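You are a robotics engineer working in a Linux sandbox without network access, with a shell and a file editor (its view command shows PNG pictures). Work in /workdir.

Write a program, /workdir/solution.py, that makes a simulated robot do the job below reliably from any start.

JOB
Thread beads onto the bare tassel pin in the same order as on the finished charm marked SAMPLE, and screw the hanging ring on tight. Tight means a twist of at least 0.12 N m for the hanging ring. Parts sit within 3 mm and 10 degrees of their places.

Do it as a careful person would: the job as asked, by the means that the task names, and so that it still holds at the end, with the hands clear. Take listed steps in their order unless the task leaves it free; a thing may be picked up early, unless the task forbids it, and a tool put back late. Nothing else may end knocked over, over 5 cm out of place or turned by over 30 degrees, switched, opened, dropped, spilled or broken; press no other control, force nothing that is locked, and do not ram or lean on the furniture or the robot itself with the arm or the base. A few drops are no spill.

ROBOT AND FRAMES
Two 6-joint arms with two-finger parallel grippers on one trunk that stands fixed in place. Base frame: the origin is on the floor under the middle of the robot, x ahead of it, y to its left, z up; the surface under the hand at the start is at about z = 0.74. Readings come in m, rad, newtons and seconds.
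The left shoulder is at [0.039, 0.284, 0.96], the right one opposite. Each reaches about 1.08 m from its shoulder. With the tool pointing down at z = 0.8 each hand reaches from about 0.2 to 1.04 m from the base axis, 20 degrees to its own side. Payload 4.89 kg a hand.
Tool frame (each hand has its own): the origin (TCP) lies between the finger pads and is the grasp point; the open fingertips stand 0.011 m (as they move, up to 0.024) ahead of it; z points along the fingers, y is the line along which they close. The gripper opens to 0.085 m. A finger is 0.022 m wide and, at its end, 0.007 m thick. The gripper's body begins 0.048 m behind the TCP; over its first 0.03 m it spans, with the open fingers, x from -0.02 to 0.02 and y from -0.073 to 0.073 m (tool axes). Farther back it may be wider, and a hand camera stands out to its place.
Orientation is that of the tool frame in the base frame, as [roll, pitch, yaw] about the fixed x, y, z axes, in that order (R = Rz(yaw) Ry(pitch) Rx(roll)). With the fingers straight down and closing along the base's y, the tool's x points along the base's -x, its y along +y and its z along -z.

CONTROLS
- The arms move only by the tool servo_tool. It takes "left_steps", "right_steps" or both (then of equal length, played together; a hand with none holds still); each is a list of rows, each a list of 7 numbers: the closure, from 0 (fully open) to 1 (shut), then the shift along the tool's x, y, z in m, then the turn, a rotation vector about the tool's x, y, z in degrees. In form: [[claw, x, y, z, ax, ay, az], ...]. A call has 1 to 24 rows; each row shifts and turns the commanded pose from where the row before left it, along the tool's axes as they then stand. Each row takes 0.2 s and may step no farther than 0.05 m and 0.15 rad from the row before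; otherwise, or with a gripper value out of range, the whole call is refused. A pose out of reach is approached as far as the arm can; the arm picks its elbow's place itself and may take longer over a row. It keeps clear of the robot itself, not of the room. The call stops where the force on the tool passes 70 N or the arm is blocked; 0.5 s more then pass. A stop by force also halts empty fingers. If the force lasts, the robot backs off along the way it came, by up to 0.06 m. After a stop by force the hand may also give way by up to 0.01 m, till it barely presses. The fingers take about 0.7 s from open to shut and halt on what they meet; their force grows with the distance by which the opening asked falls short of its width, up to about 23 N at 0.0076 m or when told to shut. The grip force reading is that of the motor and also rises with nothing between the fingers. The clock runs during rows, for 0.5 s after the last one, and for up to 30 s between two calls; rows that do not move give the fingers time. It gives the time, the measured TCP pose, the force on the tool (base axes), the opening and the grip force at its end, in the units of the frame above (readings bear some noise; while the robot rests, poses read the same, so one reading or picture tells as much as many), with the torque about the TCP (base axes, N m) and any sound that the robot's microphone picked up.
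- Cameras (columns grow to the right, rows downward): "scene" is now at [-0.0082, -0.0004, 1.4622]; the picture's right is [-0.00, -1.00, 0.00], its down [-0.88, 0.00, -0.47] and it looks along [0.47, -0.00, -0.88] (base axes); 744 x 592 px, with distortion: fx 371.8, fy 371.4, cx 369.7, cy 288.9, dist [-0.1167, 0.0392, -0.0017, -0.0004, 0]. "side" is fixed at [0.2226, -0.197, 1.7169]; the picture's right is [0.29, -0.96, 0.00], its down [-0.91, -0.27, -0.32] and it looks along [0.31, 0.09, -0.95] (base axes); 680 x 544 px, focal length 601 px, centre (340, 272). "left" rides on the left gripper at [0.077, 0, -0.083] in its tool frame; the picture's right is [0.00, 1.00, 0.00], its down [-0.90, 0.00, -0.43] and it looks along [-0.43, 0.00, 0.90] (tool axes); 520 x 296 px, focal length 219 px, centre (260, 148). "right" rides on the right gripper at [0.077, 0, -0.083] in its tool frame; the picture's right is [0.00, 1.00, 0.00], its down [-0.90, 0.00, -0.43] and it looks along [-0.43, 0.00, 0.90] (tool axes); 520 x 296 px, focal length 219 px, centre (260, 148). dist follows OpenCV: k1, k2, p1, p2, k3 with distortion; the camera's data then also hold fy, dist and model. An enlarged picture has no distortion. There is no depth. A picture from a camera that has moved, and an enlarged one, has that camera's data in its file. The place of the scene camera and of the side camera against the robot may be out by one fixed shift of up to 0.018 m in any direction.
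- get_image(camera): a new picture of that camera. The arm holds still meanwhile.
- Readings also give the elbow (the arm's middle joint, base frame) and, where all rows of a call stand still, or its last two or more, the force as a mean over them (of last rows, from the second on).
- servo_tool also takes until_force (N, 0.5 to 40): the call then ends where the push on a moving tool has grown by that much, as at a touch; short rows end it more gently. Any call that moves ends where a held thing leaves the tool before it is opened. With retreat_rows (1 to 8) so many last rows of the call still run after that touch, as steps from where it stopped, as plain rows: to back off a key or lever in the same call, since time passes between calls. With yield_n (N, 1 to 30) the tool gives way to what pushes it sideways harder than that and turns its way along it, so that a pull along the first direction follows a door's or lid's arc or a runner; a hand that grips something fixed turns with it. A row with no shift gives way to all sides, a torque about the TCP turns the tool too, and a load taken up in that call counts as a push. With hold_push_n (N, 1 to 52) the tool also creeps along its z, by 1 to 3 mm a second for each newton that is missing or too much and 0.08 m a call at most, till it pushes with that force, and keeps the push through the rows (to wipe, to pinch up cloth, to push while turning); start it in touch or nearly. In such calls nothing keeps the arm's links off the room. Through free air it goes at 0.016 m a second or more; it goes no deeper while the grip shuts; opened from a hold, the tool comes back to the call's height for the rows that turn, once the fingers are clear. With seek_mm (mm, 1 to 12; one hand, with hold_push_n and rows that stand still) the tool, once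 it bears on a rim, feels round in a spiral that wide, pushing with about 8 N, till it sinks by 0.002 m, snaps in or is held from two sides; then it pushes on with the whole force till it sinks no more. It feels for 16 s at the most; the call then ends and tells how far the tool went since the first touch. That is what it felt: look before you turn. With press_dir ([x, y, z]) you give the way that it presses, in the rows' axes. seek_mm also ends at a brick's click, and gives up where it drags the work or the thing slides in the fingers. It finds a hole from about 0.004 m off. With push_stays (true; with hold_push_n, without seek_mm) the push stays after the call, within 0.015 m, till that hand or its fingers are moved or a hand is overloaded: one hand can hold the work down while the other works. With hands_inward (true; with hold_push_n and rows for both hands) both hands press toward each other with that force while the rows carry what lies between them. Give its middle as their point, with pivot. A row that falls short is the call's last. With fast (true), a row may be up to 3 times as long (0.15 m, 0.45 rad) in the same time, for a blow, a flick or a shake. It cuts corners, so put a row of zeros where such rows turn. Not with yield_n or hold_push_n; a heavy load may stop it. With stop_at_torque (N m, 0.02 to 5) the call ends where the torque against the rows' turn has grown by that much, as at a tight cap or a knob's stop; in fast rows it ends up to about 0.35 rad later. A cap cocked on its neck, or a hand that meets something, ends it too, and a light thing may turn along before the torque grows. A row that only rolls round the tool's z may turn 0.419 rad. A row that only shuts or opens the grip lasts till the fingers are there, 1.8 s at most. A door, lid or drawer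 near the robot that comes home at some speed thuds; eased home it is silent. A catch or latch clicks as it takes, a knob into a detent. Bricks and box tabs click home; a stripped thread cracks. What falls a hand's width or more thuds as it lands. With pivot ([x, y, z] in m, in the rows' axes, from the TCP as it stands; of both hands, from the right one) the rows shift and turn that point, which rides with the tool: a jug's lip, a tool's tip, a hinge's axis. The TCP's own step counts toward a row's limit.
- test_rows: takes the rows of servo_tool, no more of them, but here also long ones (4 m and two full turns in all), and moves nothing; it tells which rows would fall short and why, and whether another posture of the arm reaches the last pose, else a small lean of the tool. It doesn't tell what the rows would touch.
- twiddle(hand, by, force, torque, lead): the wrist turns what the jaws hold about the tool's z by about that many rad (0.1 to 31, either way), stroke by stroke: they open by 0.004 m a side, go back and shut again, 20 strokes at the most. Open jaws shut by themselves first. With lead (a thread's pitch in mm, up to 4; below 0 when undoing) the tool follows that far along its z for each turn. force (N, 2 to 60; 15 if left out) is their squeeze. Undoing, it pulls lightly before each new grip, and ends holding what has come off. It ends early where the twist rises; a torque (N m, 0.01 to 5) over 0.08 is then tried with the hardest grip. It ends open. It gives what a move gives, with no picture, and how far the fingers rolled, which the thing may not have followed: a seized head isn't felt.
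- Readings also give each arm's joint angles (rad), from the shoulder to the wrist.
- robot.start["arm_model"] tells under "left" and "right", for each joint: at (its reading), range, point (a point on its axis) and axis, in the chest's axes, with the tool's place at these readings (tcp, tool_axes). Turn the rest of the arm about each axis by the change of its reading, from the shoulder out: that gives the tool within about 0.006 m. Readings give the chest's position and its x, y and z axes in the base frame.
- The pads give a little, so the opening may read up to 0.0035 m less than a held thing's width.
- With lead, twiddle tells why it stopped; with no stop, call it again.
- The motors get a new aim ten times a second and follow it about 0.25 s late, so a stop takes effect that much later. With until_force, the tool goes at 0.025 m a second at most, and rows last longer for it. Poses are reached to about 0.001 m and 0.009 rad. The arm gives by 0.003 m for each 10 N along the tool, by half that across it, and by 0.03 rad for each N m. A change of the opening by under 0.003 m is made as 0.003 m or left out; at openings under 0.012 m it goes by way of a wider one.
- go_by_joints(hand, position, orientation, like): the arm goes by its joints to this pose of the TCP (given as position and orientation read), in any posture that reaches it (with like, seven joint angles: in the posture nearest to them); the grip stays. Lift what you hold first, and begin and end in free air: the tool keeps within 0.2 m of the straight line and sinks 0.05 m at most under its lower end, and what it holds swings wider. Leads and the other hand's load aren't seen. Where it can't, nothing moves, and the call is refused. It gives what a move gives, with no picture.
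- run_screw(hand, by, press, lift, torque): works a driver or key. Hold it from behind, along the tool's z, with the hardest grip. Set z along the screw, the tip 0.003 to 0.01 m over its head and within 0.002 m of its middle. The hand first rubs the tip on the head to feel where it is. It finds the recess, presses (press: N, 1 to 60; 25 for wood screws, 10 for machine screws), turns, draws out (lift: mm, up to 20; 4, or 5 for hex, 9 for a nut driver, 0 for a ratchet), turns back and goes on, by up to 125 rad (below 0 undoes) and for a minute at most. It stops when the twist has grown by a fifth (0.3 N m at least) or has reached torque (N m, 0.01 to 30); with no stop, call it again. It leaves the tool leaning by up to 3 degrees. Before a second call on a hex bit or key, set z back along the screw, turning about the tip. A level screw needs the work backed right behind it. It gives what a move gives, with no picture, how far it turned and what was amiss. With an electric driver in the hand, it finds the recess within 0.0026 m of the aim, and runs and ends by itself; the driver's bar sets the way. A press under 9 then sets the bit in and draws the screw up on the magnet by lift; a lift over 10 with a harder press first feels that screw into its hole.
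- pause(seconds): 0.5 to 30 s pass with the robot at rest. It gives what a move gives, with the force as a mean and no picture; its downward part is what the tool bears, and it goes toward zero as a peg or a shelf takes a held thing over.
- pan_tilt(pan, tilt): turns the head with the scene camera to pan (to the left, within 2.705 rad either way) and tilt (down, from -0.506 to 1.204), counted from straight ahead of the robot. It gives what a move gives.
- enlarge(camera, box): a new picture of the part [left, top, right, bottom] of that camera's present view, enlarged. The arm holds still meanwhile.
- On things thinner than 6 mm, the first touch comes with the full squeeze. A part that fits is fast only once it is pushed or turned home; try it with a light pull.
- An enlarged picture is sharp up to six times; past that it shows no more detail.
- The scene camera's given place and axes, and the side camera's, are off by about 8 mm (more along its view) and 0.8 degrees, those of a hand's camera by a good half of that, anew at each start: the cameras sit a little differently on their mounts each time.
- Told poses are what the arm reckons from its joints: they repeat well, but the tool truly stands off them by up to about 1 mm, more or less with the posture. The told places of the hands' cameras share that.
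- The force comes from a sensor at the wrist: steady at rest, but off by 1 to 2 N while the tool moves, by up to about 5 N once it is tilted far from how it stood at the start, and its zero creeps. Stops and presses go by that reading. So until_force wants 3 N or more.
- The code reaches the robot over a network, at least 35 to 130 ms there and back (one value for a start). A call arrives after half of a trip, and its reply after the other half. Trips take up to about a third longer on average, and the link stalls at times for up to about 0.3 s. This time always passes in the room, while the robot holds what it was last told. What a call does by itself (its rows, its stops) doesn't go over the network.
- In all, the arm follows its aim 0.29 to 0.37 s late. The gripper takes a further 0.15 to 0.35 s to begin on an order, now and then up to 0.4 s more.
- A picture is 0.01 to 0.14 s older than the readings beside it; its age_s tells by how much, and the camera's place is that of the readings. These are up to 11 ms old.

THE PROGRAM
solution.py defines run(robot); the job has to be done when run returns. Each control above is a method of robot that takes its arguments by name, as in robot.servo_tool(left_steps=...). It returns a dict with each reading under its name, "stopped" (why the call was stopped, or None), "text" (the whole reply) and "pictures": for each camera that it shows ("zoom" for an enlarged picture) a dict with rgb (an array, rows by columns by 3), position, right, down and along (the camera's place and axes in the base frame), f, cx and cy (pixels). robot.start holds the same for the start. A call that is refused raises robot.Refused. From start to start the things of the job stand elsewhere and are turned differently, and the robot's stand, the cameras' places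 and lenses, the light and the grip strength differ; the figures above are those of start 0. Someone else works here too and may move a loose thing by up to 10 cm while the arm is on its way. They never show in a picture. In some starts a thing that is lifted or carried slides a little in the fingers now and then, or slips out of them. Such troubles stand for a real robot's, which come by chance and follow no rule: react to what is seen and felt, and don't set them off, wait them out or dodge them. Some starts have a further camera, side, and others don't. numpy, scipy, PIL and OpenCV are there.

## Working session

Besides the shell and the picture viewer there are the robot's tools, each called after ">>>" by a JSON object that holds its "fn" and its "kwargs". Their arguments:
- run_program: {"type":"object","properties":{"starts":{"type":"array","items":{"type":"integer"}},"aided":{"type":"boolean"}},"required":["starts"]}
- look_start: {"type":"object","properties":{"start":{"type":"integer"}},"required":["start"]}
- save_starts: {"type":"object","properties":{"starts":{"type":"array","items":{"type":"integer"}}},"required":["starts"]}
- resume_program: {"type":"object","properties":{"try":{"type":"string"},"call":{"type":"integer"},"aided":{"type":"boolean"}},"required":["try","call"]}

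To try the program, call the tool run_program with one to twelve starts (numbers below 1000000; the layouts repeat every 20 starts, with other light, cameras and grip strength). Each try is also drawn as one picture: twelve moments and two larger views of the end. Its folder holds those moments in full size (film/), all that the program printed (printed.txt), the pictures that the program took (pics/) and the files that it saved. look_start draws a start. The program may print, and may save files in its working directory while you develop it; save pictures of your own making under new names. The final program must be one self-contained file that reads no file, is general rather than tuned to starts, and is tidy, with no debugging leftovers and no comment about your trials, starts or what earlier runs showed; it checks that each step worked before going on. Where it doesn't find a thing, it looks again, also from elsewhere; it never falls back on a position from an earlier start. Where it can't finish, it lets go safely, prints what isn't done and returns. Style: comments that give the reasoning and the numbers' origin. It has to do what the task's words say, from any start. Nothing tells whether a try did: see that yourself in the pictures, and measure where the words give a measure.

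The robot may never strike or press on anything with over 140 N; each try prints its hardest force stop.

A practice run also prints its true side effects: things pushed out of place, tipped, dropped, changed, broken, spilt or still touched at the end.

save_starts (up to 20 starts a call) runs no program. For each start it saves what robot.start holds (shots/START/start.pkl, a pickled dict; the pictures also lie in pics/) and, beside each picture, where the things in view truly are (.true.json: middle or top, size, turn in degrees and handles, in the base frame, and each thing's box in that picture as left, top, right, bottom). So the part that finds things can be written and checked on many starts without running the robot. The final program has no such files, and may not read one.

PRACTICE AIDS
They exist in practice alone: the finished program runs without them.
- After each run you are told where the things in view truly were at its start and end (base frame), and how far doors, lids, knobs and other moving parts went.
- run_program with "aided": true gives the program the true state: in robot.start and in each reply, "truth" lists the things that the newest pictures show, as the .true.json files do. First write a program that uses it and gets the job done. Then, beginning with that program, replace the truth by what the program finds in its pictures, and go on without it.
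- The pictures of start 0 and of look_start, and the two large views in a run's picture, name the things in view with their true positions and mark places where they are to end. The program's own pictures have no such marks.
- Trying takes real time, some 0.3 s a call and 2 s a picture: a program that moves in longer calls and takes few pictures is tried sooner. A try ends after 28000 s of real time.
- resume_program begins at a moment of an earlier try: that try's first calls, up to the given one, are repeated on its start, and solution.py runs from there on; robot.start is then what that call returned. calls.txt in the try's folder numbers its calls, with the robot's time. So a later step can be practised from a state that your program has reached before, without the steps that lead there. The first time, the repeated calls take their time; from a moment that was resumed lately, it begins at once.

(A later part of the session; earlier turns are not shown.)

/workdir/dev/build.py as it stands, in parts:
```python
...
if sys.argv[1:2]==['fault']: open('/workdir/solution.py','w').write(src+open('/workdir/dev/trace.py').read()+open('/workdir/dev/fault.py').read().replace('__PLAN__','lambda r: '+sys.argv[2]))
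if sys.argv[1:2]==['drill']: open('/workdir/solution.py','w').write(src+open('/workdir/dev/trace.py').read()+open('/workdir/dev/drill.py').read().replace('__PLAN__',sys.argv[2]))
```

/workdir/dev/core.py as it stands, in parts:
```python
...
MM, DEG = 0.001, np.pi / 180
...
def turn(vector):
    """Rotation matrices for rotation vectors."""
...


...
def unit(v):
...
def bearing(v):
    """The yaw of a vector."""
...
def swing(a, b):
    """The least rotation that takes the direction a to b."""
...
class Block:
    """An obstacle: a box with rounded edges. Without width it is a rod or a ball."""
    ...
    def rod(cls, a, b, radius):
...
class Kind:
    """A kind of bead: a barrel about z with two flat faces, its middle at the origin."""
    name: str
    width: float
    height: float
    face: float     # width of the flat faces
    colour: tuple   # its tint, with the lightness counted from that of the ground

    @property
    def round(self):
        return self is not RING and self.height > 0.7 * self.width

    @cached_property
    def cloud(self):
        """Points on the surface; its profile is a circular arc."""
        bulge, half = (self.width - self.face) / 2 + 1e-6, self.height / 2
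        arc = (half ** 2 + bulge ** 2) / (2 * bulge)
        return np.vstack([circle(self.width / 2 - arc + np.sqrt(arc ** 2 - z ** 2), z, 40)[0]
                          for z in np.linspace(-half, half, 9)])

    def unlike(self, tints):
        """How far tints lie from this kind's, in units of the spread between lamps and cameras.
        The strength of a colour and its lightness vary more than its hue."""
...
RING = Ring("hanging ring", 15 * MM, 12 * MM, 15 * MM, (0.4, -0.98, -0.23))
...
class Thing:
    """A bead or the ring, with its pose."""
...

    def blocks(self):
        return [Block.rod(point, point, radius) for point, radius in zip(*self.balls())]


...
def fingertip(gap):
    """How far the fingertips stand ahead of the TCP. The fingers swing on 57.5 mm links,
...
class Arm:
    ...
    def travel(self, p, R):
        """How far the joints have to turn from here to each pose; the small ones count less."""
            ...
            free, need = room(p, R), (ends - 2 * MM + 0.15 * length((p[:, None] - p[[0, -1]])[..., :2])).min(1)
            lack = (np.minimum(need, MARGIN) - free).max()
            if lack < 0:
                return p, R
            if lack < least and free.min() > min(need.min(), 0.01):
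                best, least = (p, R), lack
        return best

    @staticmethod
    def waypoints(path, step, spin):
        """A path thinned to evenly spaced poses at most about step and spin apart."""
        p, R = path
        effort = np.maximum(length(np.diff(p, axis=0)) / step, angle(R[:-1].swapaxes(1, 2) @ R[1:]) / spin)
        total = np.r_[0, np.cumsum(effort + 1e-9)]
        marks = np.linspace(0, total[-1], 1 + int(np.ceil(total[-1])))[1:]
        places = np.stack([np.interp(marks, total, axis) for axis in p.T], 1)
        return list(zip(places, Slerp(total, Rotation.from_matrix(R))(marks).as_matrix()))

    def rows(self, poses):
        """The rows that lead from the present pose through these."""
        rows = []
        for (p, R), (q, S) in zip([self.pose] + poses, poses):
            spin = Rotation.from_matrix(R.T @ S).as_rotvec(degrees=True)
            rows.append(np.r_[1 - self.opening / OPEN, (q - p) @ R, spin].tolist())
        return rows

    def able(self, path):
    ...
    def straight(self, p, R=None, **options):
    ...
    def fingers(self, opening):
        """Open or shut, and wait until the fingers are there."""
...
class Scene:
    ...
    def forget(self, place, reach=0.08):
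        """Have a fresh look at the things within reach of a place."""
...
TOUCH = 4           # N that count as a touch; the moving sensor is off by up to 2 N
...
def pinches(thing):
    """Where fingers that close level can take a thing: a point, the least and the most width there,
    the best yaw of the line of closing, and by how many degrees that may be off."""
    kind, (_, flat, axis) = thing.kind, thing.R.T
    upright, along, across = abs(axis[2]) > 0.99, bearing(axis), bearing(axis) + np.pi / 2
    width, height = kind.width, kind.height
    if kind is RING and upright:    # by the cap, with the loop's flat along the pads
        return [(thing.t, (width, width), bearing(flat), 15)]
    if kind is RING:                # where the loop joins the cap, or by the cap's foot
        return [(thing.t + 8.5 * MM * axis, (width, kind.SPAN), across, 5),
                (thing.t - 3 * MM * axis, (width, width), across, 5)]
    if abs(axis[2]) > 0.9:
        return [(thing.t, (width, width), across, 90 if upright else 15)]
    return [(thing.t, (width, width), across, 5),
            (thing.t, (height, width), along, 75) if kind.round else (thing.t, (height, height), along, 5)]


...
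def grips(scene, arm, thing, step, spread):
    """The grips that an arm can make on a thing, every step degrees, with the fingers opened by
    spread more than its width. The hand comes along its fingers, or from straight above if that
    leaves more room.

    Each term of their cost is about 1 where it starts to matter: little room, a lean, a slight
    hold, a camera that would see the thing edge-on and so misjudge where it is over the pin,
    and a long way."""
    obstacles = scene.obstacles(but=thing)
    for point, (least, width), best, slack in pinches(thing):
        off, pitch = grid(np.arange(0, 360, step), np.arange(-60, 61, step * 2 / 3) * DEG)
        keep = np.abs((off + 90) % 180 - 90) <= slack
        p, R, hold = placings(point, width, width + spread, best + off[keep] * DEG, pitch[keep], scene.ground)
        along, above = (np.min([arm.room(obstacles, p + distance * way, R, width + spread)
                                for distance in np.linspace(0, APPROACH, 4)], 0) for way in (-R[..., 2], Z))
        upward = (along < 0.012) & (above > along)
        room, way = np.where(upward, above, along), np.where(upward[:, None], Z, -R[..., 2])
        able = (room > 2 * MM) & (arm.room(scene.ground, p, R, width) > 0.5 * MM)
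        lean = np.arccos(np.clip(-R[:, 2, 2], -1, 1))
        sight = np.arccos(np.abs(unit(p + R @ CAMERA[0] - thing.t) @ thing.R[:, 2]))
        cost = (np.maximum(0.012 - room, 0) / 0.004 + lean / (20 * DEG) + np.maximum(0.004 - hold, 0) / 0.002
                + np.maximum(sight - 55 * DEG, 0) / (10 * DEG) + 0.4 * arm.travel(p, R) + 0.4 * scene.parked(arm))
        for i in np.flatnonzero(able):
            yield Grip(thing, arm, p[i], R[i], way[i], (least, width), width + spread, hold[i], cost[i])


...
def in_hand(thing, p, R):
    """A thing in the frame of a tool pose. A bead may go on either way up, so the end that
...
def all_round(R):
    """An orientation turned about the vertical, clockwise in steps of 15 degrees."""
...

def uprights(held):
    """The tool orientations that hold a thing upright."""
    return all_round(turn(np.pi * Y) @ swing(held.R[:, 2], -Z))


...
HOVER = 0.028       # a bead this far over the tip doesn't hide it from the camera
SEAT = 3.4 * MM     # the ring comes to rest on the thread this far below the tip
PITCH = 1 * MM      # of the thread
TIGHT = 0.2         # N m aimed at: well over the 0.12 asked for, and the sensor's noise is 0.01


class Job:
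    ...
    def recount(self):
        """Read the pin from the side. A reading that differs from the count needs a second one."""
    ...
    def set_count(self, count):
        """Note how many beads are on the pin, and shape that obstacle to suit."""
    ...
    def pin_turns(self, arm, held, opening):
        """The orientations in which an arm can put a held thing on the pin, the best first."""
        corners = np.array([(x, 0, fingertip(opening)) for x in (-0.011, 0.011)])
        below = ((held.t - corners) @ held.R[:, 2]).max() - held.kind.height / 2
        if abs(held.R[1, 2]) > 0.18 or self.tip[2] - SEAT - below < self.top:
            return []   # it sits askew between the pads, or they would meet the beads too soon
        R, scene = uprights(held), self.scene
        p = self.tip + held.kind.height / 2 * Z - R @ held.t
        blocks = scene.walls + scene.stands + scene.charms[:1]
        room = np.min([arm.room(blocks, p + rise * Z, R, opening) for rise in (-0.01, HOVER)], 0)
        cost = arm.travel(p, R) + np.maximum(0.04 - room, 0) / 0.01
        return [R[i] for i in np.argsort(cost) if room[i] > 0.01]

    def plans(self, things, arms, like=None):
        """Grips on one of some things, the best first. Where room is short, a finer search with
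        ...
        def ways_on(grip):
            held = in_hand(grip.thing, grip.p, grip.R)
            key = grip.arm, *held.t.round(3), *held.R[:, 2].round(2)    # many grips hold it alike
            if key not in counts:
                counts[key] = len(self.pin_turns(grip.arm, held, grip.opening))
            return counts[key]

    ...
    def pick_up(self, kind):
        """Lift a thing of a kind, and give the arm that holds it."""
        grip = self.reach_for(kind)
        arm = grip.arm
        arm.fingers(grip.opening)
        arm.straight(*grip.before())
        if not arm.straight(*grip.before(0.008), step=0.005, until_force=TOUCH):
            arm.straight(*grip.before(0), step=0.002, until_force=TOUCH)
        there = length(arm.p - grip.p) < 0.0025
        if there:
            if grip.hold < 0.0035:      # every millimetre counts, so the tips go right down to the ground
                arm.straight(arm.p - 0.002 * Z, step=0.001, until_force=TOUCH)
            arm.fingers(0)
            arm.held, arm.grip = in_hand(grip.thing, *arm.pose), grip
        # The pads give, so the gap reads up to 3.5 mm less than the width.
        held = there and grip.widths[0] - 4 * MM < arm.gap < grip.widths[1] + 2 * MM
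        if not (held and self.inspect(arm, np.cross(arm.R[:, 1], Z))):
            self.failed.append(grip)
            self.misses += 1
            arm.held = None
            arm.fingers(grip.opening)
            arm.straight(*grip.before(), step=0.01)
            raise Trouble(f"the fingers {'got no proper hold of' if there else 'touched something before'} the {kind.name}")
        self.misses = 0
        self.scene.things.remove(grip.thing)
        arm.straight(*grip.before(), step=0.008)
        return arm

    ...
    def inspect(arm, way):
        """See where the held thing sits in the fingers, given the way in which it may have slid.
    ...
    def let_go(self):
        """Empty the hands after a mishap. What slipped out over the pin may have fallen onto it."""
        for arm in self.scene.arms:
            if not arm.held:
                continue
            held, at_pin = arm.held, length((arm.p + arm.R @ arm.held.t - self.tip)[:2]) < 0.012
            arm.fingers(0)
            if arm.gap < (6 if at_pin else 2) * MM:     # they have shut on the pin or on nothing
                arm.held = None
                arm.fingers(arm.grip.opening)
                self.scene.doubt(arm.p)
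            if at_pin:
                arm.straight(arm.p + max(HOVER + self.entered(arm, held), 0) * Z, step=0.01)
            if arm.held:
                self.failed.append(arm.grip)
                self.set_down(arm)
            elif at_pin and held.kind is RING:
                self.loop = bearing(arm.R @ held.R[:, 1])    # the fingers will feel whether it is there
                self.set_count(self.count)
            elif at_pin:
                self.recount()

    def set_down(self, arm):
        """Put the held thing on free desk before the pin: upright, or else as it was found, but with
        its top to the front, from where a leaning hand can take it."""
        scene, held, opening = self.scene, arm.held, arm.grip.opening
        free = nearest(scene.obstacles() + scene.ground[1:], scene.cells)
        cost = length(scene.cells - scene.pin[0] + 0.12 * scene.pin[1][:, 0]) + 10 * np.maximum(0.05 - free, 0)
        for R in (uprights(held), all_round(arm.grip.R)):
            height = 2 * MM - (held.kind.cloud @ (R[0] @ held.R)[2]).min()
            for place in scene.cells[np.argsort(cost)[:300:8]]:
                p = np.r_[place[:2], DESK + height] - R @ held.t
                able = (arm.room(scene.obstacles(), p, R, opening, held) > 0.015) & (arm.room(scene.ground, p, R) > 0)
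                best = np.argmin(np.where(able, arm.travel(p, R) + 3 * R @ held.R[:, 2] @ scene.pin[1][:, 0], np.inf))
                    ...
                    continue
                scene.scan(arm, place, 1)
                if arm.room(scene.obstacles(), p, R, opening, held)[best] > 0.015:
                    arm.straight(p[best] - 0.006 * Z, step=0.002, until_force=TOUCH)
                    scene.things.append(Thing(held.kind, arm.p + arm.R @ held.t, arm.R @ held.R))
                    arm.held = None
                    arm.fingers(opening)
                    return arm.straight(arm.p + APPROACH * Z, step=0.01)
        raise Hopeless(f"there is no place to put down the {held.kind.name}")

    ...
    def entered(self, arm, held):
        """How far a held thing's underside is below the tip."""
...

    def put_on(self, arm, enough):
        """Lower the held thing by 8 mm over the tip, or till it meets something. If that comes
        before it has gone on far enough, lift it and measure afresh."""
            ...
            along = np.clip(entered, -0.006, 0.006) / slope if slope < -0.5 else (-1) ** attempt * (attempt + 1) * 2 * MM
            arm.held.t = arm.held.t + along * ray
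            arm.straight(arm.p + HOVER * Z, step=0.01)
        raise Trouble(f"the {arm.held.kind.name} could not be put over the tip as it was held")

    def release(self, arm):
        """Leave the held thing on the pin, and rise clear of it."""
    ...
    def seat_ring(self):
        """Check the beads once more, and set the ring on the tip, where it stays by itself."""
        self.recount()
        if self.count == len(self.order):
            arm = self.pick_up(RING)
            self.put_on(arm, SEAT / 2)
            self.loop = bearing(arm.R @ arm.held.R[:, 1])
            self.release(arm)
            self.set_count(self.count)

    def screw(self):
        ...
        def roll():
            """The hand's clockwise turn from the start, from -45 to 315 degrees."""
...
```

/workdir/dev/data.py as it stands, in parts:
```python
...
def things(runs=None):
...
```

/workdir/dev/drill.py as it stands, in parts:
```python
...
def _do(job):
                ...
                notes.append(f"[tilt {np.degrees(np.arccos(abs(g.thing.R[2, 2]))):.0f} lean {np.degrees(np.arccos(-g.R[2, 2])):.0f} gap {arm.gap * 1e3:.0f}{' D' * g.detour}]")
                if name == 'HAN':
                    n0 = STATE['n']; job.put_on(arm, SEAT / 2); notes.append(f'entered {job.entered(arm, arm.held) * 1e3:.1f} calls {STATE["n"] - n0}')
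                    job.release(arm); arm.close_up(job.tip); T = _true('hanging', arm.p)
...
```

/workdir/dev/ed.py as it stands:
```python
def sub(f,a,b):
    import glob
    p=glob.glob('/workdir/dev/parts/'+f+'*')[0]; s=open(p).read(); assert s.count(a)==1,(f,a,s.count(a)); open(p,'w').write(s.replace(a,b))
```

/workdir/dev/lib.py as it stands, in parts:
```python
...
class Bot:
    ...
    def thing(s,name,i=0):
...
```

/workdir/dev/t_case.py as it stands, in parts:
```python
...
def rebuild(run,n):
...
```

```bash
cd /workdir/dev; python - <<'E'
from ed import sub
sub('25', '''    def blocks(self):
        return [Block.rod(point''', '''    @property
    def fallen(self):
        """Whether this is the ring, and lies on its side."""
        return self.kind is RING and self.R[2, 2] < 0.9

    def blocks(self):
        return [Block.rod(point''')
sub('60', '''    upright, along, across = abs(axis[2]) > 0.99, bearing(axis), bearing(axis) + np.pi / 2
    width, height = kind.width, kind.height
    if kind is RING and upright:    # by the cap, with the loop's flat along the pads
        return [(thing.t, (width, width), bearing(flat), 15)]
    if kind is RING:                # where the loop joins the cap, or by the cap's foot
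        return [(thing.t + 8.5 * MM * axis, (width, kind.SPAN), across, 5),
                (thing.t - 3 * MM * axis, (width, width), across, 5)]
    if abs(axis[2]) > 0.9:
        return [(thing.t, (width, width), across, 90 if upright else 15)]
''', '''    width, height, along, across = kind.width, kind.height, bearing(axis), bearing(axis) + np.pi / 2
    if thing.fallen:    # where the loop joins the cap, or by the cap's foot
        return [(thing.t + 8.5 * MM * axis, (width, kind.SPAN), across, 5),
                (thing.t - 3 * MM * axis, (width, width), across, 5)]
    if kind is RING:    # by the cap, with the loop's flat along the pads
        return [(thing.t, (width, width), bearing(flat), 15)]
    if abs(axis[2]) > 0.9:
        return [(thing.t, (width, width), across, 90 if abs(axis[2]) > 0.99 else 15)]
''')
sub('60', '''    hold, a camera that would see the thing edge-on and so misjudge where it is over the pin,
    and a long way."""
    obstacles = scene.obstacles(but=thing)
''', '''    hold, a camera that would see the thing at a flat angle and so misjudge where it is over the pin
    (or on the desk, if it is the fallen ring), and a long way."""
    obstacles, up = scene.obstacles(but=thing), Z if thing.fallen else thing.R[:, 2]
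''')
sub('60', "@ thing.R[:, 2]))\n        cost = (np.maximum(0.012 - room, 0) / 0.004 + lean", "@ up))\n        cost = (np.maximum(0.012 - room, 0) / 0.004 + lean")
sub('60', '''def uprights(held):
    """The tool orientations that hold a thing upright."""
    return all_round(turn(np.pi * Y) @ swing(held.R[:, 2], -Z))
''', '''def uprights(held, tilt=0):
    """The tool orientations that hold a thing upright, or tilted so that the hand leans less."""
    up = turn(tilt * unit(np.cross(Z, held.R[:, 2]))) @ held.R[:, 2]
    return all_round(turn(np.pi * Y) @ swing(up, -Z))


def overhang(held, R, gap):
    """How far the fingertips reach below a held thing, in a tool orientation."""
    corners = np.array([(x, 0, fingertip(gap)) for x in (-0.011, 0.011)])
    return ((held.t + held.kind.cloud @ held.R.T) @ R[2]).min() - (corners @ R[2]).min()
''')
sub('70', '''        corners = np.array([(x, 0, fingertip(opening)) for x in (-0.011, 0.011)])
        below = ((held.t - corners) @ held.R[:, 2]).max() - held.kind.height / 2
        if abs(held.R[1, 2]) > 0.18 or self.tip[2] - SEAT - below < self.top:
            return []   # it sits askew between the pads, or they would meet the beads too soon
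        R, scene = uprights(held), self.scene
''', '''        R, scene = uprights(held), self.scene
        if abs(held.R[1, 2]) > 0.18 or self.tip[2] - SEAT - overhang(held, R[0], opening) < self.top:
            return []   # it sits askew between the pads, or they would meet the beads too soon
''')
sub('70', '''        cost = arm.travel(p, R) + np.maximum(0.04 - room, 0) / 0.01
''', '''        if held.kind is RING:   # it may have to be turned back by two steps
            room = np.min([np.roll(room, steps) for steps in range(3)], 0)
        cost = arm.travel(p, R) + np.maximum(0.04 - room, 0) / 0.01
''')
sub('70', '''            held = in_hand(grip.thing, grip.p, grip.R)
            key =''', '''            held = in_hand(grip.thing, grip.p, grip.R)
            if grip.thing.fallen:   # its way leads over standing it up; at the desk the hand can lean by 50 degrees
                R = uprights(held, TILT)[0]
                return 8 * (-R[2, 2] > np.cos(50 * DEG) and overhang(held, R, grip.widths[0]) < 0)
            key =''')
sub('70', '''        if not (held and self.inspect(arm, np.cross(arm.R[:, 1], Z))):''', '''        if not (held and (grip.thing.fallen or self.inspect(arm, np.cross(arm.R[:, 1], Z)))):''')
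sub('70', '''                arm.straight(arm.p + max(HOVER + self.entered(arm, held), 0) * Z, step=0.01)
''', '''                self.lift_off(arm, self.entered(arm, held))
''')
sub('70', '''            arm.held.t = arm.held.t + along * ray
            arm.straight(arm.p + HOVER * Z, step=0.01)
''', '''            self.lift_off(arm, entered)
            arm.held.t = arm.held.t + along * ray
''')
sub('70', '''    def put_on(self, arm, enough):
''', '''    @staticmethod
    def lift_off(arm, entered):
        """Rise clear of the tip. If the ring has caught the thread, it would take the pin along,
        so it is turned back first."""
        if arm.held and arm.held.kind is RING and entered > -0.006:
            back, middle = turn(30 * DEG * Z), arm.p + arm.R @ arm.held.t
            arm.straight(middle + back @ (arm.p - middle), back @ arm.R)
        arm.straight(arm.p + max(HOVER + entered, 0) * Z, step=0.01)

    def put_on(self, arm, enough):
''')
sub('70', '''        """Put the held thing on free desk before the pin: upright, or else as it was found, but with
        its top to the front, from where a leaning hand can take it."""''', '''        """Put the held thing on free desk before the pin: so that it comes to stand, or else as it was
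        found, but with its top to the front, from where a leaning hand can take it."""''')
sub('70', "for R in (uprights(held), all_round(arm.grip.R)):", "for R in (uprights(held), uprights(held, TILT), all_round(arm.grip.R)):")
sub('70', "arm.straight(p[best] - 0.006 * Z, step=0.002, until_force=TOUCH)\n                    scene.things.append(Thing(held.kind, arm.p + arm.R @ held.t, arm.R @ held.R))\n                    arm.held = None\n                    arm.fingers(opening)\n",
 "arm.straight(p[best] - 0.008 * Z, step=0.002, until_force=TOUCH)\n                    arm.held = None\n                    arm.fingers(opening)\n                    scene.forget(place, 0)\n")
sub('70', '''        """Check the beads once more, and set the ring on the tip, where it stays by itself."""
        self.recount()
        if self.count == len(self.order):
            arm = self.pick_up(RING)
            self.put_on(arm, SEAT / 2)
            self.loop = bearing(arm.R @ arm.held.R[:, 1])
            self.release(arm)
            self.set_count(self.count)
''', '''        """Check the beads once more, and set the ring on the tip, where it stays by itself. A fallen
        ring is first stood up, since its hole has only 1.5 mm to spare and needs the sure grip on the cap."""
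        self.recount()
        if self.count < len(self.order):
            return
        arm = self.pick_up(RING)
        if arm.grip.thing.fallen:
            return self.set_down(arm)
        self.put_on(arm, SEAT / 2)
        self.loop = bearing(arm.R @ arm.held.R[:, 1])
        self.release(arm)
        self.set_count(self.count)
''')
sub('70', '''PITCH = 1 * MM      # of the thread
''', '''PITCH = 1 * MM      # of the thread
TILT = 18 * DEG     # from this tilt the ring rights itself; by its centre of mass it topples from 37
''')
s=open('drill.py').read()
s=s.replace("""                if name == 'HAN':
""","""                if g.thing.fallen:
                    job.set_down(arm); notes.append(f'down lean {np.degrees(np.arccos(-arm.R[2, 2])):.0f}'); continue
                if name == 'HAN':
""",1)
open('drill.py','w').write(s)
E
python build.py; python t_case.py 027_start125:1264 027_start129:209 027_start137:130; python - <<'E'
import sys; sys.path.insert(0,'/workdir/dev')
from t_case import *
job,th=rebuild('027_start129',209); sc=job.scene
for g in islice(job.plans([th],sc.arms),14):
    h=in_hand(th,g.p,g.R); R=uprights(h,TILT)[0]
    print(g.arm.name,g.detour,'lean',round(np.degrees(np.arccos(-g.R[2,2]))),'cam',np.sign(h.R[0,2]),'down lean',round(np.degrees(np.arccos(-R[2,2]))),'tilt',round(np.degrees(np.arccos((R@h.R)[2,2]))),'over',round(overhang(h,R,.015)*1e3,1),round(overhang(h,uprights(h)[0],.015)*1e3,1),round(g.cost,1),round(g.hold*1e3,1))
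E
```

```text
027_start125:1264 plans 395 direct 45 pushes 13718 [('r', 30, np.float64(4.1), False), ('r', 40, np.float64(3.3), False), ('r', 50, np.float64(3.3), False), ('r', 30, np.float64(4.1), False)]
027_start129:209 plans 486 direct 72 pushes 54704 [('l', 40, np.float64(2.9), False), ('r', 40, np.float64(2.9), False), ('l', 50, np.float64(2.9), False), ('r', 50, np.float64(2.9), False)]
027_start137:130 plans 32 direct 0 pushes 7919 [('r', 0, np.float64(2.0), True), ('r', 0, np.float64(2.0), True), ('r', 0, np.float64(2.0), True), ('r', 0, np.float64(2.0), True)]
left False lean 40 cam -1.0 down lean 46 tilt 18 over -1.7 2.1 3.7 2.9
right False lean 40 cam -1.0 down lean 46 tilt 18 over -1.7 2.1 3.7 2.9
left False lean 50 cam -1.0 down lean 36 tilt 18 over -0.9 3.8 4.2 2.9
right False lean 50 cam -1.0 down lean 36 tilt 18 over -0.9 3.8 4.2 2.9
left False lean 40 cam 1.0 down lean 46 tilt 18 over -1.7 2.1 5.7 2.9
right False lean 40 cam 1.0 down lean 46 tilt 18 over -1.7 2.1 5.7 2.9
left False lean 50 cam 1.0 down lean 36 tilt 18 over -0.9 3.8 7.2 2.9
right False lean 50 cam 1.0 down lean 36 tilt 18 over -0.9 3.8 7.2 2.9
right False lean 37 cam -1.0 down lean 49 tilt 18 over -1.2 2.3 3.5 2.9
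left False lean 37 cam -1.0 down lean 49 tilt 18 over -1.2 2.3 3.5 2.9
left False lean 37 cam -1.0 down lean 49 tilt 18 over -1.2 2.4 3.5 2.9
right False lean 37 cam -1.0 down lean 49 tilt 18 over -1.2 2.4 3.5 2.9
left False lean 37 cam -1.0 down lean 49 tilt 18 over -1.2 2.3 3.5 2.9
right False lean 37 cam -1.0 down lean 49 tilt 18 over -1.2 2.3 3.5 2.9
```

```bash
cd /workdir/dev; python - <<'E'
from ed import sub
sub('70', "                    arm.held = None\n                    arm.fingers(opening)\n                    scene.forget(place, 0)\n",
 "                    scene.things.append(Thing(held.kind, arm.p + arm.R @ held.t, arm.R @ held.R))\n                    arm.held = None\n                    arm.fingers(opening)\n")
E
cd ..; python dev/build.py drill "['han','han','han','HAN']"
```

```text
(no output)
```

>>> {"fn": "run_program", "kwargs": {"starts": [120,122,123,124,127,131,135,138], "aided": true}}

```text
start 120: the program ran to its end; ended at 1368 s after 1127 calls; force stops 0; side effects: none; picture: runs/031_start120/film.png
truly, at the start (base frame, m): gold spacer bead middle [0.332, 0.024, 0.744], turned 106.0 degrees; red barrel bead middle [0.232, -0.222, 0.749], turned 159.0 degrees; long amber bead middle [0.344, -0.104, 0.755], turned -123.0 degrees; black disc bead middle [0.294, -0.096, 0.744], turned 155.0 degrees; rose quartz bead middle [0.243, -0.102, 0.75], turned -45.0 degrees; white disc bead middle [0.557, -0.137, 0.744], turned -44.0 degrees; green jade bead middle [0.432, 0.132, 0.747], turned -100.0 degrees; gold spacer bead middle [0.49, -0.181, 0.744], turned -105.0 degrees; hanging ring middle [0.322, -0.162, 0.757], turned 96.0 degrees; finished charm middle [0.498, 0.06, 0.885], turned -90.0 degrees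; purple amethyst bead middle [0.396, -0.366, 0.756], turned 90.0 degrees; tassel pin middle [0.438, -0.11, 0.871], turned -90.0 degrees; bead board middle [0.398, -0.305, 0.743], turned -90.0 degrees; blue barrel bead middle [0.334, -0.302, 0.755], turned 90.0 degrees; rubber band tin middle [0.473, 0.29, 0.761], turned -93.0 degrees; paper clip box middle [0.378, 0.29, 0.76], turned -86.0 degrees
truly, at the end (base frame, m): gold spacer bead middle [0.332, 0.024, 0.744], turned 106.0 degrees; red barrel bead middle [0.232, -0.222, 0.749], turned 159.0 degrees; long amber bead middle [0.344, -0.104, 0.755], turned -123.0 degrees; black disc bead middle [0.295, -0.096, 0.744], turned 155.0 degrees; rose quartz bead middle [0.268, -0.015, 0.75], turned -44.0 degrees; white disc bead middle [0.557, -0.137, 0.744], turned -44.0 degrees; green jade bead middle [0.432, 0.132, 0.747], turned -100.0 degrees; gold spacer bead middle [0.49, -0.181, 0.744], turned -105.0 degrees; hanging ring middle [0.405, -0.382, 0.753], turned -76.0 degrees
The sample, from the bottom: gold spacer, red barrel, long amber, black disc, rose quartz, white disc, green jade, gold spacer
han [tilt 0 lean 0 gap 15] OK off [0.0, 0.0] z -0.5 tilt 1
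han [tilt 75 lean 47 gap 15] down lean 40 [tilt 0 lean 0 gap 15] OK off [0.0, 1.0] z -0.5 tilt 1
han <no grip reaches the hanging ring> <no grip reaches the hanging ring> <no grip reaches the hanging ring> HOPELESS no hanging ring was found on the desk
Not done: putting the ring on; screwing the ring tight.
calls 1127 pics 616 real 1769 sim 1368

start 122: the program ran to its end; ended at 275 s after 196 calls; force stops 0; side effects: none; picture: runs/031_start122/film.png
truly, at the start (base frame, m): gold spacer bead middle [0.625, 0.035, 0.744], turned -53.0 degrees; red barrel bead middle [0.436, -0.201, 0.749], turned -178.0 degrees; long amber bead middle [0.766, -0.349, 0.755], turned -77.0 degrees; black disc bead middle [0.485, -0.369, 0.744], turned -38.0 degrees; rose quartz bead middle [0.592, -0.144, 0.756], turned 175.0 degrees; white disc bead middle [0.707, -0.426, 0.744], turned 124.0 degrees; green jade bead middle [0.453, 0.104, 0.747], turned -121.0 degrees; gold spacer bead middle [0.547, -0.02, 0.744], turned -1.0 degrees; hanging ring middle [0.472, -0.087, 0.757], turned 2.0 degrees; finished charm middle [0.698, 0.11, 0.885], turned -90.0 degrees; purple amethyst bead middle [0.625, -0.292, 0.756], turned 87.0 degrees; blue barrel bead middle [0.566, -0.226, 0.755], turned 87.0 degrees; bead board middle [0.63, -0.232, 0.743], turned -93.0 degrees; tassel pin middle [0.638, -0.06, 0.871], turned -90.0 degrees; paper clip box middle [0.578, 0.34, 0.76], turned -86.0 degrees; staple box middle [0.483, 0.34, 0.759], turned -95.0 degrees
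truly, at the end (base frame, m): gold spacer bead middle [0.625, 0.035, 0.744], turned -53.0 degrees; red barrel bead middle [0.436, -0.201, 0.749], turned -178.0 degrees; long amber bead middle [0.766, -0.349, 0.755], turned -77.0 degrees; black disc bead middle [0.485, -0.369, 0.744], turned -38.0 degrees; rose quartz bead middle [0.592, -0.144, 0.756], turned 175.0 degrees; white disc bead middle [0.707, -0.426, 0.744], turned 124.0 degrees; green jade bead middle [0.453, 0.104, 0.747], turned -121.0 degrees; gold spacer bead middle [0.547, -0.02, 0.744], turned -1.0 degrees; hanging ring middle [0.638, -0.06, 0.991], turned 61.0 degrees
The sample, from the bottom: gold spacer, red barrel, long amber, black disc, rose quartz, white disc, green jade, gold spacer
han [tilt 0 lean 0 gap 15] OK off [-1.0, 1.0] z 0.5 tilt 1
han [tilt 0 lean 0 gap 15] OK off [0.0, 0.0] z 0.5 tilt 1
han [tilt 74 lean 50 gap 18] down lean 37 [tilt 0 lean 0 gap 15] OK off [1.0, 0.0] z -0.5 tilt 2
HAN [tilt 74 lean 0 gap 18 D] down lean 0 [tilt 75 lean 50 gap 15] down lean 38 [tilt 0 lean 0 gap 15] entered 3.4 calls 7 END ([0.4, 0.1, 14.0], 0)
Not done: putting the ring on; screwing the ring tight.
calls 196 pics 68 real 350 sim 275

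start 123: the program ran to its end; ended at 595 s after 448 calls; force stops 0; side effects: none; picture: runs/031_start123/film.png
truly, at the start (base frame, m): gold spacer bead middle [0.966, -0.012, 0.744], turned -39.0 degrees; red barrel bead middle [0.813, 0.05, 0.749], turned -55.0 degrees; long amber bead middle [0.723, 0.246, 0.755], turned -135.0 degrees; black disc bead middle [1.034, 0.236, 0.75], turned 146.0 degrees; rose quartz bead middle [0.766, 0.146, 0.75], turned 53.0 degrees; white disc bead middle [0.664, 0.356, 0.744], turned -162.0 degrees; green jade bead middle [0.717, 0.31, 0.747], turned 119.0 degrees; gold spacer bead middle [0.654, 0.274, 0.744], turned 55.0 degrees; hanging ring middle [0.871, 0.085, 0.757], turned -14.0 degrees; finished charm middle [0.734, 0.465, 0.885], turned -45.0 degrees; paper clip box middle [0.486, 0.543, 0.76], turned -41.0 degrees; staple box middle [0.419, 0.476, 0.759], turned -50.0 degrees; rubber band tin middle [0.554, 0.61, 0.761], turned -48.0 degrees; tassel pin middle [0.812, 0.303, 0.871], turned -45.0 degrees; mini stapler middle [0.395, 0.635, 0.763], turned -51.0 degrees; blank card box middle [0.327, 0.568, 0.76], turned -42.0 degrees
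truly, at the end (base frame, m): gold spacer bead middle [0.966, -0.012, 0.744], turned -39.0 degrees; red barrel bead middle [0.813, 0.05, 0.749], turned -55.0 degrees; long amber bead middle [0.723, 0.246, 0.755], turned -135.0 degrees; black disc bead middle [1.034, 0.236, 0.75], turned 146.0 degrees; rose quartz bead middle [0.766, 0.146, 0.75], turned 53.0 degrees; white disc bead middle [0.664, 0.356, 0.744], turned -162.0 degrees; green jade bead middle [0.717, 0.31, 0.747], turned 119.0 degrees; gold spacer bead middle [0.654, 0.274, 0.744], turned 55.0 degrees; hanging ring middle [1.028, 0.179, 0.752], turned -153.0 degrees
The sample, from the bottom: gold spacer, red barrel, long amber, black disc, rose quartz, white disc, green jade, gold spacer
han [tilt 0 lean 0 gap 15] OK off [0.0, 0.0] z 0.5 tilt 1
han <no grip reaches the hanging ring> <no grip reaches the hanging ring> [tilt 0 lean 0 gap 15] OK off [0.0, 0.0] z -0.5 tilt 1
han <no grip reaches the hanging ring> <no grip reaches the hanging ring> <no grip reaches the hanging ring> <no grip reaches the hanging ring> <no grip reaches the hanging ring> <no grip reaches the hanging ring> <no grip reaches the hanging ring> <no grip reaches the hanging ring>
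HAN <no grip reaches the hanging ring> <no grip reaches the hanging ring> <no grip reaches the hanging ring> <no grip reaches the hanging ring> <no grip reaches the hanging ring> <no grip reaches the hanging ring> <no grip reaches the hanging ring> <no grip reaches the hanging ring>
Not done: putting the ring on; screwing the ring tight.
calls 448 pics 248 real 834 sim 595

start 124: the program ran to its end; ended at 932 s after 584 calls; force stops 0; side effects: none; picture: runs/031_start124/film.png
truly, at the start (base frame, m): gold spacer bead middle [0.64, -0.245, 0.75], turned 11.0 degrees; red barrel bead middle [0.525, -0.399, 0.749], turned -15.0 degrees; long amber bead middle [0.625, 0.024, 0.755], turned -156.0 degrees; black disc bead middle [0.698, -0.16, 0.748], turned 92.0 degrees; rose quartz bead middle [0.765, -0.162, 0.75], turned -173.0 degrees; white disc bead middle [0.497, -0.273, 0.748], turned -87.0 degrees; green jade bead middle [0.487, -0.008, 0.747], turned -179.0 degrees; gold spacer bead middle [0.742, -0.039, 0.744], turned -9.0 degrees; hanging ring middle [0.538, 0.113, 0.757], turned 65.0 degrees; finished charm middle [0.748, 0.11, 0.885], turned -90.0 degrees; blue barrel bead middle [0.534, -0.256, 0.755], turned 92.0 degrees; purple amethyst bead middle [0.598, -0.317, 0.756], turned 92.0 degrees; staple box middle [0.533, 0.34, 0.759], turned -95.0 degrees; bead board middle [0.598, -0.256, 0.743], turned -88.0 degrees; paper clip box middle [0.628, 0.34, 0.76], turned -86.0 degrees; tassel pin middle [0.688, -0.06, 0.871], turned -90.0 degrees
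truly, at the end (base frame, m): gold spacer bead middle [0.641, -0.245, 0.75], turned 11.0 degrees; red barrel bead middle [0.525, -0.399, 0.749], turned -15.0 degrees; long amber bead middle [0.625, 0.024, 0.755], turned -156.0 degrees; black disc bead middle [0.758, -0.209, 0.744], turned 142.0 degrees; rose quartz bead middle [0.765, -0.162, 0.75], turned -173.0 degrees; white disc bead middle [0.496, -0.273, 0.748], turned -87.0 degrees; green jade bead middle [0.487, -0.008, 0.747], turned -179.0 degrees; gold spacer bead middle [0.742, -0.039, 0.744], turned -9.0 degrees; hanging ring middle [0.57, -0.058, 0.757], turned 129.0 degrees
The sample, from the bottom: gold spacer, red barrel, long amber, black disc, rose quartz, white disc, green jade, gold spacer
han [tilt 0 lean 0 gap 15] OK off [1.0, 1.0] z -0.5 tilt 3 <the right arm was stopped: stopped> [tilt 76 lean 0 gap 15 D] down lean 0 [tilt 76 lean 40 gap 18] down lean 45 [tilt 0 lean 0 gap 15] OK off [0.0, 1.0] z 0.5 tilt 2
han <the hanging ring was not seen> [tilt 78 lean 0 gap 15 D] <the left arm was stopped: stopped> <the right arm was stopped: stopped> [tilt 77 lean 40 gap 18] down lean 45 [tilt 0 lean 0 gap 15] OK off [0.0, 1.0] z -0.5 tilt 2
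han [tilt 74 lean 47 gap 15] down lean 41 [tilt 0 lean 0 gap 15] OK off [0.0, 0.0] z 0.5 tilt 2
HAN <no grip reaches the hanging ring> <no grip reaches the hanging ring> [tilt 81 lean 20 gap 15 D] <the left arm was stopped: stopped> <no grip reaches the hanging ring> <no grip reaches the hanging ring> <no grip reaches the hanging ring> <the fingers got no proper hold> [tilt 81 lean 40 gap 15] down lean 41
Not done: putting the ring on; screwing the ring tight.
calls 584 pics 236 real 1105 sim 932

start 127: the program ran to its end; ended at 335 s after 229 calls; force stops 0; side effects: none; picture: runs/031_start127/film.png
truly, at the start (base frame, m): gold spacer bead middle [0.619, 0.001, 0.744], turned -43.0 degrees; red barrel bead middle [0.678, -0.145, 0.75], turned -174.0 degrees; long amber bead middle [0.806, -0.174, 0.755], turned 20.0 degrees; black disc bead middle [0.652, 0.05, 0.744], turned -10.0 degrees; rose quartz bead middle [0.629, -0.245, 0.756], turned -123.0 degrees; white disc bead middle [0.601, -0.174, 0.75], turned -29.0 degrees; green jade bead middle [0.556, 0.114, 0.747], turned 135.0 degrees; gold spacer bead middle [0.538, 0.008, 0.744], turned -145.0 degrees; hanging ring middle [0.609, -0.093, 0.757], turned 149.0 degrees; finished charm middle [0.748, 0.11, 0.885], turned -90.0 degrees; blue barrel bead middle [0.549, -0.25, 0.755], turned 88.0 degrees; purple amethyst bead middle [0.609, -0.315, 0.756], turned 88.0 degrees; tassel pin middle [0.688, -0.06, 0.871], turned -90.0 degrees; bead board middle [0.613, -0.254, 0.743], turned -92.0 degrees; staple box middle [0.533, 0.34, 0.759], turned -95.0 degrees; paper clip box middle [0.628, 0.34, 0.76], turned -86.0 degrees
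truly, at the end (base frame, m): gold spacer bead middle [0.619, 0.001, 0.744], turned -43.0 degrees; red barrel bead middle [0.678, -0.145, 0.75], turned -174.0 degrees; long amber bead middle [0.806, -0.174, 0.755], turned 20.0 degrees; black disc bead middle [0.652, 0.05, 0.744], turned -10.0 degrees; rose quartz bead middle [0.629, -0.245, 0.756], turned -123.0 degrees; white disc bead middle [0.601, -0.174, 0.75], turned -29.0 degrees; green jade bead middle [0.556, 0.114, 0.747], turned 135.0 degrees; gold spacer bead middle [0.538, 0.008, 0.744], turned -145.0 degrees; hanging ring middle [0.688, -0.059, 0.991], turned 121.0 degrees
The sample, from the bottom: gold spacer, red barrel, long amber, black disc, rose quartz, white disc, green jade, gold spacer
han [tilt 0 lean 0 gap 15] OK off [0.0, 1.0] z -0.5 tilt 1
han <no grip reaches the hanging ring> [tilt 77 lean 47 gap 15 D] down lean 47 [tilt 75 lean 40 gap 18] down lean 46 [tilt 0 lean 0 gap 15] OK off [1.0, 1.0] z -0.5 tilt 0
han [tilt 81 lean 20 gap 15 D] down lean 20 [tilt 74 lean 50 gap 15] down lean 37 [tilt 0 lean 0 gap 15] OK off [0.0, 0.0] z -0.5 tilt 1
HAN [tilt 0 lean 10 gap 15] entered 3.4 calls 7 END ([0.2, -0.3, 14.0], 0)
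Not done: putting the ring on; screwing the ring tight.
calls 229 pics 79 real 415 sim 335

start 131: the program ran to its end; ended at 327 s after 228 calls; force stops 0; side effects: none; picture: runs/031_start131/film.png
truly, at the start (base frame, m): gold spacer bead middle [0.406, -0.051, 0.744], turned -75.0 degrees; red barrel bead middle [0.566, -0.178, 0.755], turned 161.0 degrees; long amber bead middle [0.507, -0.434, 0.755], turned 113.0 degrees; black disc bead middle [0.646, -0.12, 0.744], turned -40.0 degrees; rose quartz bead middle [0.392, -0.443, 0.75], turned 166.0 degrees; white disc bead middle [0.627, -0.054, 0.744], turned -154.0 degrees; green jade bead middle [0.439, 0.002, 0.747], turned -115.0 degrees; gold spacer bead middle [0.43, 0.165, 0.744], turned 95.0 degrees; hanging ring middle [0.555, -0.244, 0.763], turned 158.0 degrees; finished charm middle [0.598, 0.11, 0.885], turned -90.0 degrees; tassel pin middle [0.538, -0.06, 0.871], turned -90.0 degrees; purple amethyst bead middle [0.496, -0.315, 0.756], turned 90.0 degrees; blue barrel bead middle [0.434, -0.252, 0.755], turned 90.0 degrees; bead board middle [0.498, -0.255, 0.743], turned -90.0 degrees
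truly, at the end (base frame, m): gold spacer bead middle [0.405, -0.05, 0.744], turned -74.0 degrees; red barrel bead middle [0.566, -0.178, 0.755], turned 161.0 degrees; long amber bead middle [0.507, -0.434, 0.755], turned 113.0 degrees; black disc bead middle [0.646, -0.12, 0.744], turned -40.0 degrees; rose quartz bead middle [0.392, -0.443, 0.75], turned 166.0 degrees; white disc bead middle [0.627, -0.054, 0.744], turned -154.0 degrees; green jade bead middle [0.439, 0.002, 0.747], turned -115.0 degrees; gold spacer bead middle [0.43, 0.165, 0.744], turned 95.0 degrees; hanging ring middle [0.538, -0.06, 0.991], turned -166.0 degrees
The sample, from the bottom: gold spacer, red barrel, long amber, black disc, rose quartz, white disc, green jade, gold spacer
han [tilt 0 lean 0 gap 15] OK off [-1.0, 0.0] z 0.5 tilt 2
han [tilt 77 lean 40 gap 18] down lean 45 [tilt 0 lean 0 gap 15] OK off [0.0, 0.0] z -0.5 tilt 1
han [tilt 76 lean 40 gap 18] down lean 45 [tilt 0 lean 10 gap 15] OK off [0.0, 1.0] z -0.5 tilt 3
HAN [tilt 76 lean 40 gap 18] <the right arm was stopped: stopped> [tilt 75 lean 40 gap 19] down lean 47 [tilt 0 lean 10 gap 15] entered 3.0 calls 7 END ([0.0, -0.2, 14.0], 0)
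Not done: putting the ring on; screwing the ring tight.
calls 228 pics 78 real 405 sim 327

start 135: the program ran to its end; ended at 450 s after 247 calls; force stops 0; side effects: none; picture: runs/031_start135/film.png
truly, at the start (base frame, m): gold spacer bead middle [0.406, -0.252, 0.744], turned -133.0 degrees; red barrel bead middle [0.703, 0.015, 0.749], turned 120.0 degrees; long amber bead middle [0.665, -0.386, 0.755], turned -108.0 degrees; black disc bead middle [0.563, 0.056, 0.744], turned -25.0 degrees; rose quartz bead middle [0.513, -0.079, 0.75], turned -63.0 degrees; white disc bead middle [0.771, -0.226, 0.744], turned -162.0 degrees; green jade bead middle [0.676, -0.042, 0.747], turned 147.0 degrees; gold spacer bead middle [0.501, -0.019, 0.744], turned -62.0 degrees; hanging ring middle [0.418, -0.363, 0.757], turned -112.0 degrees; tassel pin middle [0.588, -0.06, 0.871], turned -90.0 degrees; finished charm middle [0.648, 0.11, 0.885], turned -90.0 degrees; purple amethyst bead middle [0.546, -0.315, 0.756], turned 90.0 degrees; blue barrel bead middle [0.484, -0.252, 0.755], turned 90.0 degrees; bead board middle [0.548, -0.255, 0.743], turned -90.0 degrees
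truly, at the end (base frame, m): gold spacer bead middle [0.406, -0.252, 0.744], turned -133.0 degrees; red barrel bead middle [0.703, 0.015, 0.749], turned 120.0 degrees; long amber bead middle [0.665, -0.386, 0.755], turned -108.0 degrees; black disc bead middle [0.563, 0.056, 0.744], turned -25.0 degrees; rose quartz bead middle [0.513, -0.079, 0.75], turned -63.0 degrees; white disc bead middle [0.771, -0.226, 0.744], turned -162.0 degrees; green jade bead middle [0.676, -0.042, 0.747], turned 147.0 degrees; gold spacer bead middle [0.501, -0.019, 0.744], turned -62.0 degrees; hanging ring middle [0.588, -0.059, 0.991], turned -180.0 degrees
The sample, from the bottom: gold spacer, red barrel, long amber, black disc, rose quartz, white disc, green jade, gold spacer
han [tilt 0 lean 0 gap 15] OK off [0.0, -1.0] z -0.5 tilt 1
han <no grip reaches the hanging ring> <no grip reaches the hanging ring> <no grip reaches the hanging ring> <no grip reaches the hanging ring> <no grip reaches the hanging ring> <no grip reaches the hanging ring> [tilt 75 lean 7 gap 19 D] down lean 6 [tilt 74 lean 50 gap 15] down lean 38
han [tilt 0 lean 0 gap 15] OK off [1.0, 0.0] z 0.5 tilt 1
HAN [tilt 76 lean 40 gap 18] down lean 46 [tilt 0 lean 0 gap 15] entered 3.5 calls 7 END ([-0.3, 0.6, 14.0], 0)
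Not done: putting the ring on; screwing the ring tight.
calls 247 pics 89 real 688 sim 450

start 138: the program ran to its end; ended at 542 s after 325 calls; force stops 0; side effects: none; picture: runs/031_start138/film.png
truly, at the start (base frame, m): gold spacer bead middle [0.452, 0.04, 0.744], turned 16.0 degrees; red barrel bead middle [0.459, -0.467, 0.749], turned -157.0 degrees; long amber bead middle [0.572, -0.243, 0.752], turned 96.0 degrees; black disc bead middle [0.35, 0.005, 0.744], turned 41.0 degrees; rose quartz bead middle [0.572, -0.107, 0.75], turned 55.0 degrees; white disc bead middle [0.695, -0.341, 0.744], turned -98.0 degrees; green jade bead middle [0.323, -0.202, 0.747], turned 127.0 degrees; gold spacer bead middle [0.351, -0.09, 0.744], turned 134.0 degrees; hanging ring middle [0.4, -0.067, 0.757], turned -11.0 degrees; finished charm middle [0.548, 0.06, 0.885], turned -90.0 degrees; purple amethyst bead middle [0.446, -0.366, 0.756], turned 90.0 degrees; blue barrel bead middle [0.384, -0.302, 0.755], turned 90.0 degrees; tassel pin middle [0.488, -0.11, 0.871], turned -90.0 degrees; rubber band tin middle [0.523, 0.29, 0.761], turned -93.0 degrees; bead board middle [0.448, -0.305, 0.743], turned -90.0 degrees; paper clip box middle [0.428, 0.29, 0.76], turned -86.0 degrees
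truly, at the end (base frame, m): gold spacer bead middle [0.452, 0.04, 0.744], turned 16.0 degrees; red barrel bead middle [0.459, -0.467, 0.749], turned -157.0 degrees; long amber bead middle [0.572, -0.243, 0.752], turned 96.0 degrees; black disc bead middle [0.35, 0.005, 0.744], turned 41.0 degrees; rose quartz bead middle [0.572, -0.107, 0.75], turned 55.0 degrees; white disc bead middle [0.695, -0.341, 0.744], turned -98.0 degrees; green jade bead middle [0.323, -0.202, 0.747], turned 127.0 degrees; gold spacer bead middle [0.351, -0.09, 0.744], turned 134.0 degrees; hanging ring middle [0.488, -0.11, 0.991], turned 31.0 degrees
The sample, from the bottom: gold spacer, red barrel, long amber, black disc, rose quartz, white disc, green jade, gold spacer
han [tilt 0 lean 10 gap 15] OK off [0.0, 0.0] z 0.5 tilt 2
han [tilt 81 lean 0 gap 15 D] down lean 0 [tilt 74 lean 0 gap 18 D] down lean 0 [tilt 80 lean 0 gap 18 D] down lean 0 [tilt 79 lean 0 gap 18 D] down lean 0 [tilt 76 lean 37 gap 18] down lean 49 [tilt 0 lean 0 gap 15] OK off [0.0, 0.0] z 0.5 tilt 0
han [tilt 74 lean 20 gap 15 D] down lean 20 [tilt 75 lean 57 gap 18] down lean 32 [tilt 0 lean 0 gap 15] OK off [0.0, 0.0] z -0.5 tilt 1
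HAN [tilt 76 lean 40 gap 18] down lean 46 [tilt 0 lean 0 gap 15] entered 2.9 calls 7 END ([0.1, -0.4, 14.0], 0)
Not done: putting the ring on; screwing the ring tight.
calls 325 pics 102 real 599 sim 542
```

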